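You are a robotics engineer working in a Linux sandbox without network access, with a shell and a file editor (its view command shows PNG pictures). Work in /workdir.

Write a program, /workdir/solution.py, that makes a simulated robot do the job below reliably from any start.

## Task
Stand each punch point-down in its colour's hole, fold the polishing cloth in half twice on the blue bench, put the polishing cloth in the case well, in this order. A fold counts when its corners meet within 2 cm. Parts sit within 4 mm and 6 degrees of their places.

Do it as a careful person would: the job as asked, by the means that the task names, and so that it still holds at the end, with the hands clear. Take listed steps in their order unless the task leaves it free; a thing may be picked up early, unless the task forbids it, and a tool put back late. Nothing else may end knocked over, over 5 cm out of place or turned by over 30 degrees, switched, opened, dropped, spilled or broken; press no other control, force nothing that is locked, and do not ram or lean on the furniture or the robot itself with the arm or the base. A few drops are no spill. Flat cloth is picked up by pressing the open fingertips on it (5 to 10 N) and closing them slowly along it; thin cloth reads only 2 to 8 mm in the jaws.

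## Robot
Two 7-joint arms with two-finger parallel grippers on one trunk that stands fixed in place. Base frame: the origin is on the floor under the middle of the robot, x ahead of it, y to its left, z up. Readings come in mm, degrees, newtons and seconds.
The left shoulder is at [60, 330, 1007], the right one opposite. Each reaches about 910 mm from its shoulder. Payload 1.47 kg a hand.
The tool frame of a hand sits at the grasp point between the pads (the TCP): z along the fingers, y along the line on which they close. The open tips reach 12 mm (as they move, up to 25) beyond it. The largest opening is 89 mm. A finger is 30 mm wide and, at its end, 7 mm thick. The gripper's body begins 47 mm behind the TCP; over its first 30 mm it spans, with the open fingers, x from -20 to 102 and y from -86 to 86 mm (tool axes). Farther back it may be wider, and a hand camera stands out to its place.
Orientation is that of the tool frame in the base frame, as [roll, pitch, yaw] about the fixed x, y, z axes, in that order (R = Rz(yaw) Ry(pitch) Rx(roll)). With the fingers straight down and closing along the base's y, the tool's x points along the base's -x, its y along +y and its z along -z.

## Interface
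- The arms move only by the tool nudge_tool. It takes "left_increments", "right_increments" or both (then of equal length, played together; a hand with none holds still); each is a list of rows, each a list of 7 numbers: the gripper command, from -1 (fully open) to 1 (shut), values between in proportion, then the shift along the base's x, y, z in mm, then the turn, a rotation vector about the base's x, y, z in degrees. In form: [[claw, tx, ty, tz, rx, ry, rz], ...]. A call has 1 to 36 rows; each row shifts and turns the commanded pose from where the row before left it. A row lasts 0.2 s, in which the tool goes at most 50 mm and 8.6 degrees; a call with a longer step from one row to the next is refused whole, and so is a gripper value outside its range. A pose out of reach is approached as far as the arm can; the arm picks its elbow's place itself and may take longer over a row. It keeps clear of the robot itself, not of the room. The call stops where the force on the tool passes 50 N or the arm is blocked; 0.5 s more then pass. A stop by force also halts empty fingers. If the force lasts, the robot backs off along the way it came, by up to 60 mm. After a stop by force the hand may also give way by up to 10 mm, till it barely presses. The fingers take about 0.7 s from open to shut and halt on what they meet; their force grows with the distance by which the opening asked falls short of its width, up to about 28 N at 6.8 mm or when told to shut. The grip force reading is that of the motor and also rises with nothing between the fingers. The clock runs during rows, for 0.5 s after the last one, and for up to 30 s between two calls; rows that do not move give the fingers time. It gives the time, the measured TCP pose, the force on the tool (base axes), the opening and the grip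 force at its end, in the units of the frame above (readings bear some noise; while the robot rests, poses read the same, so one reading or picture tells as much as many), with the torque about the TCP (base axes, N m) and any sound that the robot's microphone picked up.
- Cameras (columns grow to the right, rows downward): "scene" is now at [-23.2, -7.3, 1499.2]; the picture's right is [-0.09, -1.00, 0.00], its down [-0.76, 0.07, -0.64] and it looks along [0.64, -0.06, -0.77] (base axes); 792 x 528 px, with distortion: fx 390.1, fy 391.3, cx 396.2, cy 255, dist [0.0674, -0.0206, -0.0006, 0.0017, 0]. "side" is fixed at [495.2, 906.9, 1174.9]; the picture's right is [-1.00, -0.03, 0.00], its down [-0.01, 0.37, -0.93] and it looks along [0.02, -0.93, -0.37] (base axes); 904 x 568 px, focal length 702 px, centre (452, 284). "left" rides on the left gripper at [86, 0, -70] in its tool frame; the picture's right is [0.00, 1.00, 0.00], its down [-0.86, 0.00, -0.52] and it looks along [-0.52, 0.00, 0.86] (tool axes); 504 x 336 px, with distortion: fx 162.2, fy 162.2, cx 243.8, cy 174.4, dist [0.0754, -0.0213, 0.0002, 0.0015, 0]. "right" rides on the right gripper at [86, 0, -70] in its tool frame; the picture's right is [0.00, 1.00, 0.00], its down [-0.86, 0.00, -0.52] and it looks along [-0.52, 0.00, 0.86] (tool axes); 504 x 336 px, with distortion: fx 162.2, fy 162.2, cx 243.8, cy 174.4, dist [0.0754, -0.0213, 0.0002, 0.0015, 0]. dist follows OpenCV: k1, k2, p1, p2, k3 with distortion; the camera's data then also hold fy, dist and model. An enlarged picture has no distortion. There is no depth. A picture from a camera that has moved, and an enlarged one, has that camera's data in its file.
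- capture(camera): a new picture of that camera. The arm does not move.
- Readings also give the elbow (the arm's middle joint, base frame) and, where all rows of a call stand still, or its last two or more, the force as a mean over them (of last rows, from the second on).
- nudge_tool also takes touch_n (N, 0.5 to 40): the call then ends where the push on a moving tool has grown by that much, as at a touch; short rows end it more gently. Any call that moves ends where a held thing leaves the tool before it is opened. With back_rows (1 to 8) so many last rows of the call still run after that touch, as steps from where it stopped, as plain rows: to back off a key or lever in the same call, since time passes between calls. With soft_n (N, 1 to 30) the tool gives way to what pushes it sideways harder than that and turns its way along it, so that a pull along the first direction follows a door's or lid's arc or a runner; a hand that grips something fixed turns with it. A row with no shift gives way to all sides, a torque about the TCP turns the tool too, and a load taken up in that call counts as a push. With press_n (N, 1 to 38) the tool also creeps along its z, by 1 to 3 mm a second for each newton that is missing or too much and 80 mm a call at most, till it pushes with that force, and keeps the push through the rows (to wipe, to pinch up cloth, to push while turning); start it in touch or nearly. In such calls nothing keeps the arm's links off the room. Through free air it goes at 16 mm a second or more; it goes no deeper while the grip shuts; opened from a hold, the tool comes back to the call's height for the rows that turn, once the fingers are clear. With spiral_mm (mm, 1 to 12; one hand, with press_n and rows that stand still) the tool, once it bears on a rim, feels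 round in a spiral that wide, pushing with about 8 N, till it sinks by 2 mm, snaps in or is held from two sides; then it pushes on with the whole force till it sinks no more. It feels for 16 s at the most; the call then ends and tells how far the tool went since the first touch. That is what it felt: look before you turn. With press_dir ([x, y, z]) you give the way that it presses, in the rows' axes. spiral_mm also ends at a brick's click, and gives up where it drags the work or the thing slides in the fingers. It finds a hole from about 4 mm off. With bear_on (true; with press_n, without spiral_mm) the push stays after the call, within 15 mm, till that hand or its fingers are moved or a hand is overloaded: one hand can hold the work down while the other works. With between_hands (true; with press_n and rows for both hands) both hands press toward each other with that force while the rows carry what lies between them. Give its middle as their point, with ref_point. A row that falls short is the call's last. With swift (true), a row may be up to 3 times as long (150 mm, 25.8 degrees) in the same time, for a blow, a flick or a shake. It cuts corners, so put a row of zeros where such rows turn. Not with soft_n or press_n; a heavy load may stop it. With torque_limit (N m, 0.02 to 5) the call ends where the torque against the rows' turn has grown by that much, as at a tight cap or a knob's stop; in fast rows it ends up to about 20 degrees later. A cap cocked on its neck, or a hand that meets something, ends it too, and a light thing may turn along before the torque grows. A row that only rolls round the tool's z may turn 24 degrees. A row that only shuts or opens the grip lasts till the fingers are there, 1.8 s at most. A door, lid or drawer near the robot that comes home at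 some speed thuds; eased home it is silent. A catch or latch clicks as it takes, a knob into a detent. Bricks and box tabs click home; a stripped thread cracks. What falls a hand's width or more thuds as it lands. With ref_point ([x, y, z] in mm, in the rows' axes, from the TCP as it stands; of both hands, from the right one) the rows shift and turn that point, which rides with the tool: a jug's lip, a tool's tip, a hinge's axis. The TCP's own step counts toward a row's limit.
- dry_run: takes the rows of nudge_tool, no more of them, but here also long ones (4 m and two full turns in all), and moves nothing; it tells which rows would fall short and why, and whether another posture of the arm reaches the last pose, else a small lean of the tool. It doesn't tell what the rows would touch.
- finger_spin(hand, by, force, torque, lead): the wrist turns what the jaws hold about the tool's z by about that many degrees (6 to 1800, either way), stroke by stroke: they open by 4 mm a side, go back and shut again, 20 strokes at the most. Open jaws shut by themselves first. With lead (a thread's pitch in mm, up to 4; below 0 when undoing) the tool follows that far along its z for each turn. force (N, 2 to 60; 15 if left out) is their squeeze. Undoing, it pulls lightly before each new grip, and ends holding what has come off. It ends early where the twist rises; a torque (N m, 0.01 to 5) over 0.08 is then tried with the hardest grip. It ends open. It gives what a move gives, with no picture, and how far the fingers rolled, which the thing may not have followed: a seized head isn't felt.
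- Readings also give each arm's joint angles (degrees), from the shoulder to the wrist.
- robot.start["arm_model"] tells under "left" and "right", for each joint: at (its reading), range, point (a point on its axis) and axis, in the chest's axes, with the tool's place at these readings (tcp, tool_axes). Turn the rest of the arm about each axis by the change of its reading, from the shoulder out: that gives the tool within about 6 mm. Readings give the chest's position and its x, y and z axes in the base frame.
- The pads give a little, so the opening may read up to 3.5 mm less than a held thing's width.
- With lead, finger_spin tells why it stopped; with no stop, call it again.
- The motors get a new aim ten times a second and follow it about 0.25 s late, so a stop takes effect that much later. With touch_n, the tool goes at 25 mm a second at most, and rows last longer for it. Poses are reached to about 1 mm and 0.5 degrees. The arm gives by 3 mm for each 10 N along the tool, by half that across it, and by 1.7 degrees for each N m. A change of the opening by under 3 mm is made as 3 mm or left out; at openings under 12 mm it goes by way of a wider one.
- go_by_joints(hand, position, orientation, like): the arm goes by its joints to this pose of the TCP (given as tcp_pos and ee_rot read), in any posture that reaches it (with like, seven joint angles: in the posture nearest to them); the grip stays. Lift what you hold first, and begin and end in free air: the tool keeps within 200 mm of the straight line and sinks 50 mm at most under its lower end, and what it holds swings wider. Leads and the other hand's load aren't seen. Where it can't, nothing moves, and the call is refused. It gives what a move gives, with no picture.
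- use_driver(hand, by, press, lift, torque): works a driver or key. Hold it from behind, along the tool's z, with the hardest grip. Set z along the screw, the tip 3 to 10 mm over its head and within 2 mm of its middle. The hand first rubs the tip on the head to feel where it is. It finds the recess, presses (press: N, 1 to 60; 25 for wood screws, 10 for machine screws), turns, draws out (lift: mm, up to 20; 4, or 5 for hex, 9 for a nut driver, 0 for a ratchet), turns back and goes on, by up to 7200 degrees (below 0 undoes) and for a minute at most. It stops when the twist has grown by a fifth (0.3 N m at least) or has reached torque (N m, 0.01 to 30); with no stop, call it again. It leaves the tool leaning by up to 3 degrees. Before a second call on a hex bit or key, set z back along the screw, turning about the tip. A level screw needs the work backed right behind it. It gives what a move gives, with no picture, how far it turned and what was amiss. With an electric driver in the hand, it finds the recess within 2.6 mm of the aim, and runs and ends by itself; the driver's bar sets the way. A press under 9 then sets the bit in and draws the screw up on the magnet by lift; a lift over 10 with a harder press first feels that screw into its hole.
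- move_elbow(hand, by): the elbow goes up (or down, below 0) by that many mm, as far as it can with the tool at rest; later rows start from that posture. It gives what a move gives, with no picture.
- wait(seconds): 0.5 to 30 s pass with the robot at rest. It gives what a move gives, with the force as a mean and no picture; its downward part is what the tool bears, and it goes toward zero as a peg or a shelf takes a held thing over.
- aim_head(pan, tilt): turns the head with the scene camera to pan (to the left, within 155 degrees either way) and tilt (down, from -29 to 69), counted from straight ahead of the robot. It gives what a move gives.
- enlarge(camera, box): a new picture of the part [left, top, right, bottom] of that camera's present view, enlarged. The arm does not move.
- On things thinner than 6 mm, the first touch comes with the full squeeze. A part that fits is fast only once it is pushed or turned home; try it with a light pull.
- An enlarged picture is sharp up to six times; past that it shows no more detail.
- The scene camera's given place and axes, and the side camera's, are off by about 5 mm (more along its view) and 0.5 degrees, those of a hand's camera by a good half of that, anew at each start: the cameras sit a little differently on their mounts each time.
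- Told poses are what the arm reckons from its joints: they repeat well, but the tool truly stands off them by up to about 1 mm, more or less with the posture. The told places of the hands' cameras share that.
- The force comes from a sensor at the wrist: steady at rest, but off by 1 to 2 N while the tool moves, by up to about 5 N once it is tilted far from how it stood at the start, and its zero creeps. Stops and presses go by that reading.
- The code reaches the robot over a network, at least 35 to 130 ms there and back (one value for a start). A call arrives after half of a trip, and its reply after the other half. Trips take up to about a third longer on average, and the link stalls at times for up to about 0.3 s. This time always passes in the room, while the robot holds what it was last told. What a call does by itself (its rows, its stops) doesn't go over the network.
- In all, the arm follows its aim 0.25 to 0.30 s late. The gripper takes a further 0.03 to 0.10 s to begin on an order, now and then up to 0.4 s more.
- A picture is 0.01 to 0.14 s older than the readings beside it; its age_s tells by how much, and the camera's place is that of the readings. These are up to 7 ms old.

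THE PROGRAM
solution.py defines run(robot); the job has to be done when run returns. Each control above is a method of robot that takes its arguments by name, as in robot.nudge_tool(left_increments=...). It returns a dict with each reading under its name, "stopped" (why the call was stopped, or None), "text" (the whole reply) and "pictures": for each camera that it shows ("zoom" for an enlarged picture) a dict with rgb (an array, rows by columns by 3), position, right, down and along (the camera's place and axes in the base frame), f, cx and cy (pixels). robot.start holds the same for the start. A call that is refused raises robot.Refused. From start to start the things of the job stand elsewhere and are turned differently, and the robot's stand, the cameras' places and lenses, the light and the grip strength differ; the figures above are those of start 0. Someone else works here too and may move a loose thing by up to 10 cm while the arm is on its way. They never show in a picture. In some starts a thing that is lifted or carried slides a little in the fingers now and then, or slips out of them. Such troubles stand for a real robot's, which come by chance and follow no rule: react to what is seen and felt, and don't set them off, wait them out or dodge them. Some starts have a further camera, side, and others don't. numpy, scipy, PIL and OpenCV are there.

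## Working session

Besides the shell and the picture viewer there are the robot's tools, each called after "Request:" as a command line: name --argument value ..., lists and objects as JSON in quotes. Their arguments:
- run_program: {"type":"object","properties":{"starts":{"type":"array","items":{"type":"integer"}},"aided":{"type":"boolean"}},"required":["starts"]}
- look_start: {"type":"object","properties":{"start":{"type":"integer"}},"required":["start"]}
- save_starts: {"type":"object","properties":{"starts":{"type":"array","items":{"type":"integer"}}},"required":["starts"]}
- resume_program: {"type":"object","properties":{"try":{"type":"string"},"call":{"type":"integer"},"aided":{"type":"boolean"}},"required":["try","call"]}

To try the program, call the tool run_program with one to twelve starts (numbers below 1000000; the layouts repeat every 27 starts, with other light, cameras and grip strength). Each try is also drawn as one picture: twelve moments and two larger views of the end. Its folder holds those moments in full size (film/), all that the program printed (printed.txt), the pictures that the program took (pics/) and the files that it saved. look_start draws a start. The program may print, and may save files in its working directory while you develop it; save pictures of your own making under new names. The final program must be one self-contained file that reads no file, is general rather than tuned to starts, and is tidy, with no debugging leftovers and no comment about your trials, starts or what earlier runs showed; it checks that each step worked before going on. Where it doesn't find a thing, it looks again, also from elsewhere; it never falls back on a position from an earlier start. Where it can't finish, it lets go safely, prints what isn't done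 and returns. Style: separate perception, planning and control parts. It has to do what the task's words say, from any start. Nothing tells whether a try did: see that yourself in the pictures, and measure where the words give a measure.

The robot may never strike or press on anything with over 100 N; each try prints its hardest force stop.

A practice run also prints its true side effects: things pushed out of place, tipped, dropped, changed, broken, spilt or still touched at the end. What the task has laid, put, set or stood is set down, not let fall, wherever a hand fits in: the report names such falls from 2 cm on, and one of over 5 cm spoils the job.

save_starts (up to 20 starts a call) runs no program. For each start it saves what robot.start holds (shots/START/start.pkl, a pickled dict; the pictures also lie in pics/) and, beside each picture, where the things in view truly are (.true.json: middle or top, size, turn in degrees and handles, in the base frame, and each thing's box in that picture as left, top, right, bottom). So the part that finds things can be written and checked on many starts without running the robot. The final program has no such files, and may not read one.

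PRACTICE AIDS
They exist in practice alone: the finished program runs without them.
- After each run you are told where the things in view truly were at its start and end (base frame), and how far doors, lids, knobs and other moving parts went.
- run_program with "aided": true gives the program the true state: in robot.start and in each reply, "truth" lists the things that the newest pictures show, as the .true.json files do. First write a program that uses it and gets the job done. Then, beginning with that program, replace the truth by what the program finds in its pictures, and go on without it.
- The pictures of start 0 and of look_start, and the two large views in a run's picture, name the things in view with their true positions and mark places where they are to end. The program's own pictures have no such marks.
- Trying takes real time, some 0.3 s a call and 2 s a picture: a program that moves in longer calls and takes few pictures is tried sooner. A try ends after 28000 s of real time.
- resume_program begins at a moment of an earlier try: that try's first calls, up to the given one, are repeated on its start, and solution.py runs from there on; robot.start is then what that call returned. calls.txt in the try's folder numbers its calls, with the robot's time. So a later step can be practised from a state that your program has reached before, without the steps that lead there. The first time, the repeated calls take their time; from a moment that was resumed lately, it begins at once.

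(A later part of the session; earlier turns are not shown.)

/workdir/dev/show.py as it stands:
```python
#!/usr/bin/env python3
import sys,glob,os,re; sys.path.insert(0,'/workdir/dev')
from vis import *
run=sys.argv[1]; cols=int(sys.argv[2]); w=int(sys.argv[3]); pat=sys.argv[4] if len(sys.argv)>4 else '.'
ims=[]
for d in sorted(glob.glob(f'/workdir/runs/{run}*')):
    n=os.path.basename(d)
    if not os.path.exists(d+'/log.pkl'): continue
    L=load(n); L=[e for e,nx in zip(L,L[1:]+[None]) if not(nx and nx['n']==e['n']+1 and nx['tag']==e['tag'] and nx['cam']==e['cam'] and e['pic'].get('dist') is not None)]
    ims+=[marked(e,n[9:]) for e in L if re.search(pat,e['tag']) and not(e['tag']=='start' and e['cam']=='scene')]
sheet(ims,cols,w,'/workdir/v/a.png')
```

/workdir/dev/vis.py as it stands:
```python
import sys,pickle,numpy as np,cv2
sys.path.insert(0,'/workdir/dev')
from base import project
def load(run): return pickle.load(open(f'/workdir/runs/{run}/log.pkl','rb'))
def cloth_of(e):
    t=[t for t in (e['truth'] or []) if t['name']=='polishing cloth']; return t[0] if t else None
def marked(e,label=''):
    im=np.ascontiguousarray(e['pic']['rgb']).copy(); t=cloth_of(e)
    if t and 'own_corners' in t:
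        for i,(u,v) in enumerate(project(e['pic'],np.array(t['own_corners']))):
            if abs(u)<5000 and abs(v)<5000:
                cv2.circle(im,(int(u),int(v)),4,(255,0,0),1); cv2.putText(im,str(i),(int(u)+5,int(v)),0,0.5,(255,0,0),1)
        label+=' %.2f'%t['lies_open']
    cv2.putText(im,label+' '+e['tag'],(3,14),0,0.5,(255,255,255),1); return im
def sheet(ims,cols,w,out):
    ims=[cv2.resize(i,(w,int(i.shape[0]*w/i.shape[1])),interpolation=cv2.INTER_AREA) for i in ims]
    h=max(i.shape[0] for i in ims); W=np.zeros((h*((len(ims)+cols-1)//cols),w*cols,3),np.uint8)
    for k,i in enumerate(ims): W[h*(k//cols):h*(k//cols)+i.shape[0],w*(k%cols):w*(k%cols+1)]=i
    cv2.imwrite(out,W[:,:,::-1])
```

Request:
run_program --starts '[11,10,20]' --aided true

```text
start 11: the program ran to its end; ended at 357 s after 200 calls; force stops 0; side effects: none; picture: runs/031_start11/film.png
truly, at the start (base frame, mm): gift case middle [682.0, -45.0, 771.0], turned -19.0 degrees; white grip punch middle [537.0, -319.0, 802.0], turned -79.0 degrees; yellow grip punch middle [415.0, -343.0, 804.0], turned -79.0 degrees; orange grip punch middle [598.0, -307.0, 806.0], turned -79.0 degrees; red grip punch middle [476.0, -331.0, 808.0], turned -79.0 degrees; pink grip punch middle [628.0, -300.0, 810.0], turned -79.0 degrees; purple grip punch middle [385.0, -350.0, 812.0], turned -79.0 degrees; blue grip punch middle [507.0, -325.0, 814.0], turned -79.0 degrees; green grip punch middle [567.0, -313.0, 816.0], turned -79.0 degrees; black grip punch middle [446.0, -337.0, 818.0], turned -79.0 degrees; polishing cloth middle [444.0, 318.0, 754.0], its own corners [[483.0, 384.0, 741.0], [532.0, 310.0, 741.0], [490.0, 206.0, 741.0], [294.0, 366.0, 741.0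]], 42% lying open; blue bench top [655.0, 50.0, 740.0], turned -90.0 degrees; case well top [676.0, -63.0, 746.0], turned -19.0 degrees
truly, at the end (base frame, mm): gift case middle [682.0, -45.0, 771.0], turned -19.0 degrees; white grip punch middle [537.0, -319.0, 802.0], turned -79.0 degrees; yellow grip punch middle [415.0, -343.0, 804.0], turned -79.0 degrees; orange grip punch middle [598.0, -307.0, 806.0], turned -79.0 degrees; red grip punch middle [476.0, -331.0, 808.0], turned -79.0 degrees; pink grip punch middle [628.0, -300.0, 810.0], turned -79.0 degrees; purple grip punch middle [385.0, -350.0, 812.0], turned -79.0 degrees; blue grip punch middle [507.0, -325.0, 814.0], turned -79.0 degrees; green grip punch middle [567.0, -313.0, 816.0], turned -79.0 degrees; black grip punch middle [446.0, -337.0, 818.0], turned -79.0 degrees; polishing cloth middle [456.0, 411.0, 749.0], its own corners [[415.0, 574.0, 741.0], [452.0, 365.0, 741.0], [547.0, 240.0, 741.0], [386.0, 405.0, 741.0]], 38% lying open; blue bench top [655.0, 50.0, 740.0], turned -90.0 degrees; case well top [676.0, -63.0, 746.0], turned -19.0 degrees; tempering block middle [507.0, -325.0, 771.0], turned 11.0 degrees
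#36 62  hold (4.0, 21.5)
#39 68 cloth hangs | open 0.11 top 448 d [38, 275, 397]  
#45 79 cloth [442.9, 363.8] | open 0.41 top 38 d [86, 264, 357]  
#45 79 flat? 0.394 [338.6, 31.4, 350.0, 80.0]
#55 92 cloth [331.2, 705.4] | open 0.42 top 31 d [88, 261, 351]  
#55 92 corner [269.0, 599.6] -0.5 23.7
#65 103 cloth [299.0, 705.0] | open 0.49 top 35 d [88, 258, 346]  
#67 110  hold (2.8, 21.9)
#70 116 cloth hangs | open 0.16 top 455 d [69, 255, 292]  
#76 127 cloth [442.3, 423.2] | open 0.47 top 41 d [95, 243, 332]  
#76 127 flat? 0.448 [327.3, 119.2, 205.6, 181.6]
#82 139 cloth [458.7, 654.5] | open 0.51 top 37 d [100, 267, 379]  
#82 139 corner [285.9, 540.5] 42.9 17.4
#90 150 cloth [409.4, 614.7] | open 0.52 top 37 d [92, 258, 380]  
#92 158  hold (3.2, 21.7)
#95 164 cloth hangs | open 0.10 top 456 d [103, 289, 409]  
#101 175 cloth [430.0, 362.4] | open 0.43 top 27 d [52, 283, 314]  
#101 175 flat? 0.402 [276.3, 88.2, 318.6, 105.5]
#107 186 cloth [420.8, 627.8] | open 0.43 top 29 d [58, 278, 308]  
#107 186 corner [268.7, 588.7] 4.3 12.9
#115 196 cloth [360.0, 625.9] | open 0.43 top 34 d [57, 280, 318]  
#117 202  hold (6.8, 16.2)
#120 208 cloth hangs | open 0.15 top 456 d [123, 200, 311]  
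#126 219 cloth [438.3, 411.5] | open 0.37 top 41 d [91, 222, 307]  
#126 219 flat? 0.356 [320.9, 28.4, 308.6, 35.4]
#132 230 cloth [431.5, 615.3] | open 0.40 top 30 d [97, 229, 322]  
#132 230 corner [277.9, 593.3] 3.5 14.4
#140 240 cloth [362.5, 615.0] | open 0.41 top 29 d [100, 239, 332]  
#142 247  hold (6.8, 15.8)
#145 253 cloth hangs | open 0.14 top 456 d [104, 261, 344]  
#151 264 cloth [452.5, 397.3] | open 0.47 top 30 d [108, 260, 353]  
#151 264 flat? 0.441 [273.0, 111.4, 294.1, 125.0]
#157 275 cloth [441.1, 624.6] | open 0.49 top 25 d [107, 251, 345]  
#157 275 corner [280.1, 596.6] 2.1 7.2
#165 286 cloth [368.8, 622.4] | open 0.49 top 23 d [106, 249, 341]  
#167 292  hold (6.4, 21.9)
#170 298 cloth hangs | open 0.13 top 456 d [138, 278, 342]  
#176 309 cloth [443.4, 398.7] | open 0.40 top 44 d [94, 244, 347]  
#176 309 flat? 0.370 [346.7, 108.0, 299.0, 3.4]
#182 321 cloth [426.9, 656.5] | open 0.40 top 30 d [94, 238, 347]  
#182 321 corner [268.7, 616.6] -15.1 9.5
#188 330 cloth [360.3, 659.5] | open 0.42 top 29 d [99, 231, 344]  
#191 340  hold (7.2, 15.8)
#194 346 cloth hangs | open 0.13 top 450 d [77, 237, 324]  
#200 357 cloth [455.9, 407.1] | open 0.38 top 28 d [77, 231, 359]  
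FAILED the cloth is not folded and in the well
sim 356.6 real 1001 calls 200

start 10: the program ran to its end; ended at 296 s after 179 calls; force stops 0; side effects: none; picture: runs/031_start10/film.png
truly, at the start (base frame, mm): gift case middle [736.0, -103.0, 771.0], turned 33.0 degrees; white grip punch middle [686.0, -450.0, 802.0], turned -108.0 degrees; yellow grip punch middle [569.0, -412.0, 804.0], turned -108.0 degrees; orange grip punch middle [745.0, -469.0, 806.0], turned -108.0 degrees; red grip punch middle [627.0, -431.0, 808.0], turned -108.0 degrees; pink grip punch middle [775.0, -479.0, 810.0], turned -108.0 degrees; purple grip punch middle [539.0, -402.0, 812.0], turned -108.0 degrees; blue grip punch middle [657.0, -441.0, 814.0], turned -108.0 degrees; green grip punch middle [716.0, -460.0, 816.0], turned -108.0 degrees; black grip punch middle [598.0, -421.0, 818.0], turned -108.0 degrees; polishing cloth middle [514.0, 234.0, 755.0], its own corners [[527.0, 286.0, 742.0], [600.0, 268.0, 742.0], [607.0, 159.0, 741.0], [376.0, 210.0, 741.0]], 40% lying open; blue bench top [755.0, 0.0, 740.0], turned -90.0 degrees; case well top [746.0, -119.0, 746.0], turned 33.0 degrees
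truly, at the end (base frame, mm): gift case middle [736.0, -103.0, 771.0], turned 33.0 degrees; white grip punch middle [686.0, -450.0, 802.0], turned -108.0 degrees; yellow grip punch middle [569.0, -412.0, 804.0], turned -108.0 degrees; orange grip punch middle [745.0, -469.0, 806.0], turned -108.0 degrees; red grip punch middle [627.0, -431.0, 808.0], turned -108.0 degrees; pink grip punch middle [775.0, -479.0, 810.0], turned -108.0 degrees; purple grip punch middle [539.0, -402.0, 812.0], turned -108.0 degrees; blue grip punch middle [657.0, -441.0, 814.0], turned -108.0 degrees; green grip punch middle [716.0, -460.0, 816.0], turned -108.0 degrees; black grip punch middle [598.0, -421.0, 818.0], turned -108.0 degrees; polishing cloth middle [431.0, 524.0, 746.0], its own corners [[474.0, 342.0, 741.0], [363.0, 461.0, 742.0], [305.0, 610.0, 735.0], [536.0, 589.0, 741.0]], 62% lying open; case well top [746.0, -119.0, 746.0], turned 33.0 degrees
#12 24 mount left [-0.1, 1.5, -2.1, -0.2, 0.2, 0.1]
#23 39 cloth [505.3, 217.4] | open 0.40 top 46 d [75, 231, 237]  
#23 39 flat? 0.385 [111.6, 216.9, 165.0, 158.6]
#29 54 cloth [466.8, 545.1] | open 0.49 top 44 d [100, 242, 258]  
#29 54 corner [351.9, 571.9] 24.9 4.0
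#35 64 cloth [442.6, 541.3] | open 0.57 top 45 d [154, 259, 298]  
#44 78 cloth [444.0, 542.2] | open 0.57 top 45 d [154, 259, 298]  
#44 78 flat? 0.544 [272.4, 212.1, 189.9, 153.6]
#50 90 cloth [521.7, 609.1] | open 0.51 top 35 d [133, 274, 302]  
#50 90 corner [365.9, 545.7] 22.6 12.2
#57 101 cloth [483.0, 604.7] | open 0.57 top 34 d [156, 272, 321]  
#66 114 cloth [483.8, 605.4] | open 0.57 top 34 d [156, 272, 321]  
#66 114 flat? 0.535 [215.8, 192.7, 141.3, 272.1]
#72 127 cloth [489.3, 524.0] | open 0.49 top 35 d [131, 270, 272]  
#72 127 corner [409.4, 630.7] -22.3 5.1
#81 138 cloth [435.9, 530.4] | open 0.58 top 33 d [146, 278, 287]  
#90 152 cloth [435.6, 530.7] | open 0.58 top 33 d [146, 278, 287]  
#90 152 flat? 0.553 [283.4, 200.1, 245.1, 88.6]
#96 166 cloth [526.8, 572.3] | open 0.54 top 39 d [114, 257, 280]  
#96 166 corner [367.0, 516.3] 22.9 16.2
#102 175 cloth [478.5, 585.7] | open 0.57 top 40 d [136, 261, 297]  
#111 188 cloth [479.6, 586.5] | open 0.57 top 40 d [136, 261, 297]  
#111 188 flat? 0.539 [212.3, 272.8, 76.5, 229.4]
#117 200 cloth [476.9, 506.8] | open 0.57 top 35 d [145, 265, 290]  
#117 200 corner [388.2, 621.8] -18.9 5.4
#125 211 cloth [438.8, 518.1] | open 0.62 top 35 d [157, 251, 313]  
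#134 224 cloth [438.5, 518.3] | open 0.62 top 35 d [157, 251, 313]  
#134 224 flat? 0.592 [249.5, 220.3, 213.7, 146.7]
#140 236 cloth [532.7, 576.8] | open 0.55 top 36 d [117, 244, 281]  
#140 236 corner [366.6, 539.7] 16.5 17.4
#146 245 cloth [482.6, 584.4] | open 0.60 top 35 d [151, 258, 312]  
#155 258 cloth [483.2, 584.9] | open 0.60 top 35 d [151, 258, 312]  
#155 258 flat? 0.570 [220.9, 285.7, 61.4, 244.7]
#161 270 cloth [494.2, 507.8] | open 0.59 top 34 d [149, 253, 294]  
#161 270 corner [398.7, 623.9] -19.8 2.2
#170 282 cloth [444.8, 520.2] | open 0.62 top 34 d [160, 255, 317]  
#179 296 cloth [444.8, 520.1] | open 0.62 top 34 d [160, 255, 317]  
FAILED the cloth is not folded and in the well
sim 295.5 real 568 calls 179

start 20: the program ran to its end; ended at 356 s after 188 calls; force stops 0; side effects: none; picture: runs/031_start20/film.png
truly, at the start (base frame, mm): gift case middle [682.0, 99.0, 771.0], turned 179.0 degrees; white grip punch middle [699.0, -288.0, 802.0], turned -74.0 degrees; yellow grip punch middle [580.0, -322.0, 804.0], turned -74.0 degrees; orange grip punch middle [759.0, -270.0, 806.0], turned -74.0 degrees; red grip punch middle [640.0, -305.0, 808.0], turned -74.0 degrees; pink grip punch middle [789.0, -262.0, 810.0], turned -74.0 degrees; purple grip punch middle [551.0, -331.0, 812.0], turned -74.0 degrees; blue grip punch middle [670.0, -296.0, 814.0], turned -74.0 degrees; green grip punch middle [729.0, -279.0, 816.0], turned -74.0 degrees; black grip punch middle [610.0, -313.0, 818.0], turned -74.0 degrees; polishing cloth middle [476.0, 340.0, 757.0], its own corners [[487.0, 404.0, 741.0], [545.0, 340.0, 775.0], [561.0, 267.0, 741.0], [382.0, 345.0, 741.0]], 34% lying open; blue bench top [755.0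, 150.0, 740.0], turned -90.0 degrees; case well top [682.0, 118.0, 746.0], turned 179.0 degrees
truly, at the end (base frame, mm): gift case middle [682.0, 99.0, 771.0], turned 179.0 degrees; white grip punch middle [699.0, -288.0, 802.0], turned -74.0 degrees; yellow grip punch middle [580.0, -322.0, 804.0], turned -74.0 degrees; orange grip punch middle [759.0, -270.0, 806.0], turned -74.0 degrees; red grip punch middle [640.0, -305.0, 808.0], turned -74.0 degrees; pink grip punch middle [789.0, -262.0, 810.0], turned -74.0 degrees; purple grip punch middle [551.0, -331.0, 812.0], turned -74.0 degrees; blue grip punch middle [670.0, -296.0, 814.0], turned -74.0 degrees; green grip punch middle [729.0, -279.0, 816.0], turned -74.0 degrees; black grip punch middle [610.0, -313.0, 818.0], turned -74.0 degrees; polishing cloth middle [535.0, 476.0, 745.0], its own corners [[508.0, 686.0, 741.0], [549.0, 459.0, 741.0], [565.0, 273.0, 741.0], [526.0, 494.0, 741.0]], 62% lying open; blue bench top [755.0, 150.0, 740.0], turned -90.0 degrees; case well top [682.0, 118.0, 746.0], turned 179.0 degrees
(2.1, 27.8)
#36 70 cloth hangs | open 0.13 top 464 d [120, 296, 407]  
#42 81 cloth [519.2, 486.5] | open 0.52 top 47 d [85, 240, 379]  
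#42 81 flat? 0.472 [283.2, 94.3, 320.5, 119.5]
#48 91 cloth [563.2, 591.7] | open 0.53 top 54 d [85, 238, 373]  
#48 91 corner [366.7, 597.2] -0.5 10.3
#56 102 cloth [521.0, 594.3] | open 0.65 top 25 d [150, 280, 410]  
#58 109  hold (2.1, 28.4)
#61 115 cloth hangs | open 0.15 top 447 d [102, 290, 420]  
#67 127 cloth [536.4, 487.9] | open 0.65 top 24 d [135, 279, 412]  
#67 127 flat? 0.616 [397.8, 159.3, 299.5, 24.6]
#74 141 cloth [479.7, 620.1] | open 0.66 top 26 d [141, 271, 405]  
#74 141 corner [368.7, 568.4] 20.4 12.9
#81 151 cloth [434.8, 609.0] | open 0.69 top 19 d [176, 271, 404]  
#83 158  hold (2.1, 27.6)
#86 163 cloth hangs | open 0.21 top 458 d [35, 281, 416]  
#92 173 cloth [551.3, 486.2] | open 0.63 top 42 d [140, 277, 379]  
#92 173 flat? 0.510 [239.5, 208.5, 204.2, 214.4]
#98 187 cloth [438.0, 512.2] | open 0.59 top 37 d [129, 263, 362]  
#98 187 corner [310.4, 515.0] -16.1 32.9
#104 196 cloth [440.2, 607.8] | open 0.62 top 31 d [106, 281, 343]  
#106 204  hold (12.5, 25.8)
#109 209 cloth hangs | open 0.13 top 459 d [84, 220, 283]  
#115 219 cloth [549.1, 499.7] | open 0.37 top 51 d [81, 257, 298]  
#115 219 flat? 0.345 [295.3, 57.1, 263.5, 81.4]
#121 230 cloth [510.3, 652.2] | open 0.36 top 40 d [70, 252, 283]  
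#121 230 corner [360.3, 605.2] 26.4 11.5
#127 238 cloth [456.0, 604.1] | open 0.40 top 40 d [70, 270, 272]  
#129 247  hold (2.9, 28.2)
#132 253 cloth hangs | open 0.12 top 449 d [29, 149, 167, 257, 276, 407]  
#138 265 cloth [550.0, 479.2] | open 0.59 top 19 d [31, 232, 412]  
#138 265 flat? 0.549 [340.2, 91.2, 324.0, 140.6]
#144 277 cloth [557.7, 592.6] | open 0.61 top 18 d [30, 234, 416]  
#144 277 corner [365.3, 589.0] 1.8 5.6
#152 287 cloth [499.0, 594.9] | open 0.62 top 17 d [31, 228, 418]  
#154 294  hold (2.1, 28.0)
#157 300 cloth hangs | open 0.12 top 453 d [48, 279, 425]  
#163 310 cloth [540.2, 472.9] | open 0.53 top 30 d [42, 205, 385]  
#163 310 flat? 0.435 [348.0, 84.9, 314.0, 99.0]
#169 320 cloth [555.3, 590.1] | open 0.53 top 33 d [42, 207, 390]  
#169 320 corner [367.9, 610.8] -3.8 5.3
#177 331 cloth [510.9, 590.0] | open 0.60 top 20 d [46, 213, 414]  
#179 338  hold (3.6, 28.1)
#182 344 cloth hangs | open 0.12 top 450 d [44, 280, 422]  
#188 356 cloth [534.4, 476.2] | open 0.62 top 18 d [42, 231, 417]  
FAILED the cloth is not folded and in the well
sim 355.5 real 910 calls 188
```

```bash
cd /workdir && python dev/show.py 031_start20 7 280 'hang|fold|peek'; sed -n 2,9p runs/031_start20/printed.txt | cut -c1-120
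```

```text
#19 32 cloth [478.1, 327.8] | open 0.34 top 54 d [82, 167, 195]  
#19 32 flat? 0.297 [182.1, 156.8, 143.9, 122.5]
#25 48 cloth [459.6, 521.7] | open 0.42 top 55 d [40, 189, 199]  
#25 48 corner [364.6, 587.1] 16.9 21.2
#31 57 cloth [411.4, 518.3] | open 0.46 top 47 d [85, 213, 231]  
#33 63  hold (2.1, 27.8)
#36 70 cloth hangs | open 0.13 top 464 d [120, 296, 407]  
#42 81 cloth [519.2, 486.5] | open 0.52 top 47 d [85, 240, 379]  
```

View /workdir/v/a.png

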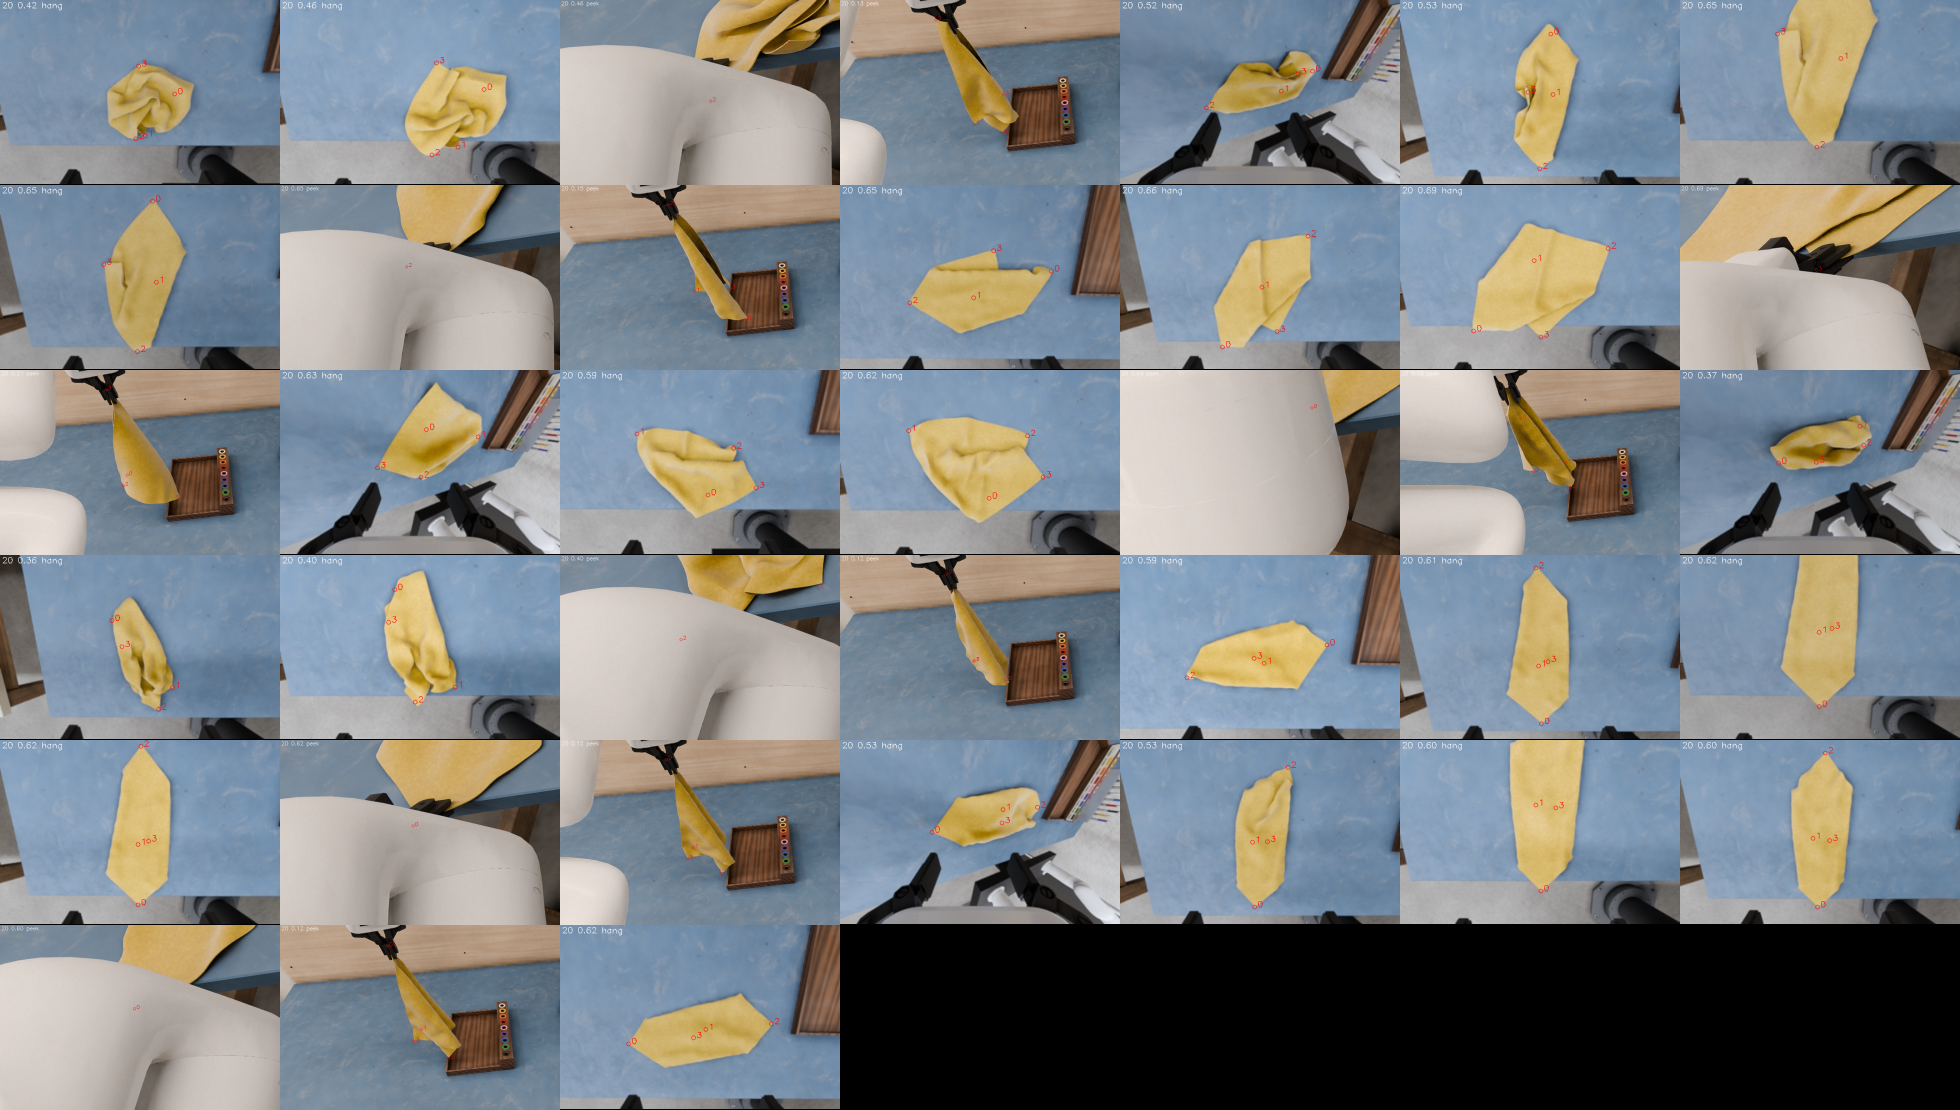

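```bash
cd /workdir; ls; wc -l src/*.py src_030/*.py; cat build.sh; cat dev/head.py; cat dev/f3.py
```

```text
__pycache__
build.sh
dev
pics
runs
shots
solution.py
src
src_027
src_030
start0
v
   151 src/10_geometry.py
   111 src/20_camera.py
   161 src/25_case_seen.py
   105 src/30_cloth_seen.py
    62 src/50_plan_reach.py
    75 src/52_plan_punch.py
   173 src/54_plan_cloth.py
   129 src/60_rig.py
   119 src/62_bench.py
   112 src/70_punches.py
    77 src/72_handling.py
   126 src/74_cloth.py
   151 src_030/10_geometry.py
   111 src_030/20_camera.py
   161 src_030/25_case_seen.py
   105 src_030/30_cloth_seen.py
    62 src_030/50_plan_reach.py
    75 src_030/52_plan_punch.py
   172 src_030/54_plan_cloth.py
   129 src_030/60_rig.py
   119 src_030/62_bench.py
   112 src_030/70_punches.py
    88 src_030/72_handling.py
   120 src_030/74_cloth.py
  2806 total
#!/bin/bash
cd /workdir
if [ $# = 0 ]; then cat src/*.py > solution.py; else (cat src/*.py | sed 's/^def run(robot):/def real_run(robot):/'; cat dev/head.py; for f in "$@"; do cat dev/$f.py; done) > solution.py; fi
python -m pyflakes solution.py 2>/dev/null; python -m py_compile solution.py


# ---- DEV ----
import pickle, time, sys
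class Spy:
    def __init__(s, robot):
        s.r=robot; s.Refused=robot.Refused; s.log=[]; s.t0=time.time(); s.tag=''; s.truth={}; s.n=0
        s.start=robot.start if 'left_tcp_pos' in robot.start else robot.wait(seconds=0.5); s.last=s.start; s.note(robot.start)
    def note(s,r):
        for t in r.get('truth') or []: s.truth[t['name']]=t
    def __getattr__(s,name):
        def call(**k):
            r=getattr(s.r,name)(**k); s.note(r); s.n+=1
            if 'left_tcp_pos' in r:
                s.last=r
                if r['stopped'] and 'touch_n' not in k and 'held thing' not in r['stopped']: print('STOPPED',s.n,r['time_s'],r['stopped'][:150])
            if name in('capture','enlarge'):
                f=sys._getframe(1); names=[]
                while f: names.append(f.f_code.co_name); f=f.f_back
                who=next((n for n in names if n not in('capture','look','call','<listcomp>','<lambda>','look_down','view_cloth','locate_cloth','shove','_picture')),'')
                s.log.append(dict(tag=(s.tag or who),n=s.n,cam=k['camera'],pic=list(r['pictures'].values())[0],truth=r.get('truth'),state={a:b for a,b in s.last.items() if a not in('pictures','truth','text','arm_model')}))
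            return r
        return call
    def show(s,h,tag=''):
        L=s.last; print(tag,'#%d'%s.n,L['time_s'],h[0],L[h+'_tcp_pos'],'F',L[h+'_contact_force'],'w',L[h+'_gripper_width'],L[h+'_finger_force'])
    def save(s): pickle.dump(s.log,open('log.pkl','wb'))
def true_case(T):
    c=T['gift case']; return Case(np.array(c['centre'][:2])+94*unit(c['yaw']+90),c['yaw'])
def true_punches(T): return {c:np.array(T[c+' grip punch']['centre'][:2]) for c in COLOURS if c+' grip punch' in T}
def run(robot):
    global S
    S=Spy(robot)
    try: trial(S)
    except Failed as e: print('FAILED',e)
    finally: S.save(); print('sim',S.last['time_s'],'real %.0f'%(time.time()-S.t0),'calls',S.n)
def note(*a):
    out=[]; t=S.truth.get('polishing cloth')
    if a[0].startswith('cloth') and t:
        K=np.array(t['own_corners']); D=sorted(round(length(K[i]-K[j])) for i in range(4) for j in range(i))
        a=a+('| open %.2f top %d'%(t['lies_open'],t['top_z']-740),'d',D if D[0]<30 else [D[0],D[-2],D[-1]], ' '.join('%d,%d,%d'%(k[0],k[1],k[2]-740) for k in K) if D[-1]<40 else '', t['centre'] if 'well' in a[0] else '')
    for x in a:
        if isinstance(x,str) and x in COLOURS and x+' grip punch' in S.truth and a[0]==' over':
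            t=S.truth[x+' grip punch']; out.append('true foot %s tilt %s'%(t['foot_top_z'][0],t['tilt']))
        elif isinstance(x,np.ndarray): out.append(str(x.round(1).tolist()))
        elif isinstance(x,float): out.append('%.1f'%x)
        else: out.append(str(x))
    print('#%d %.0f'%(S.n,S.last['time_s']),*out)
def peek(h):
    L=S.last; S.tag='peek'; p=np.array(L[h+'_tcp_pos']); w=Picture(S.r.start['pictures']['scene']) if 'pictures' in S.r.start and 'scene' in S.r.start['pictures'] else Picture(S.capture(camera='scene')['pictures']['scene'])
    S.enlarge(camera='scene',box=[int(e) for e in w.frame(np.r_[circle(p,90,p[2]),circle(p,170 if p[2]>900 else 90,740)])]); S.tag=''
def trial(S):
    rig=Rig(S); b=Bench(rig); rig.rest(RIGHT,PARK[RIGHT]); b.locate_case(LEFT); b.calibrate(LEFT)
    ClothJob(rig,b).do()
```

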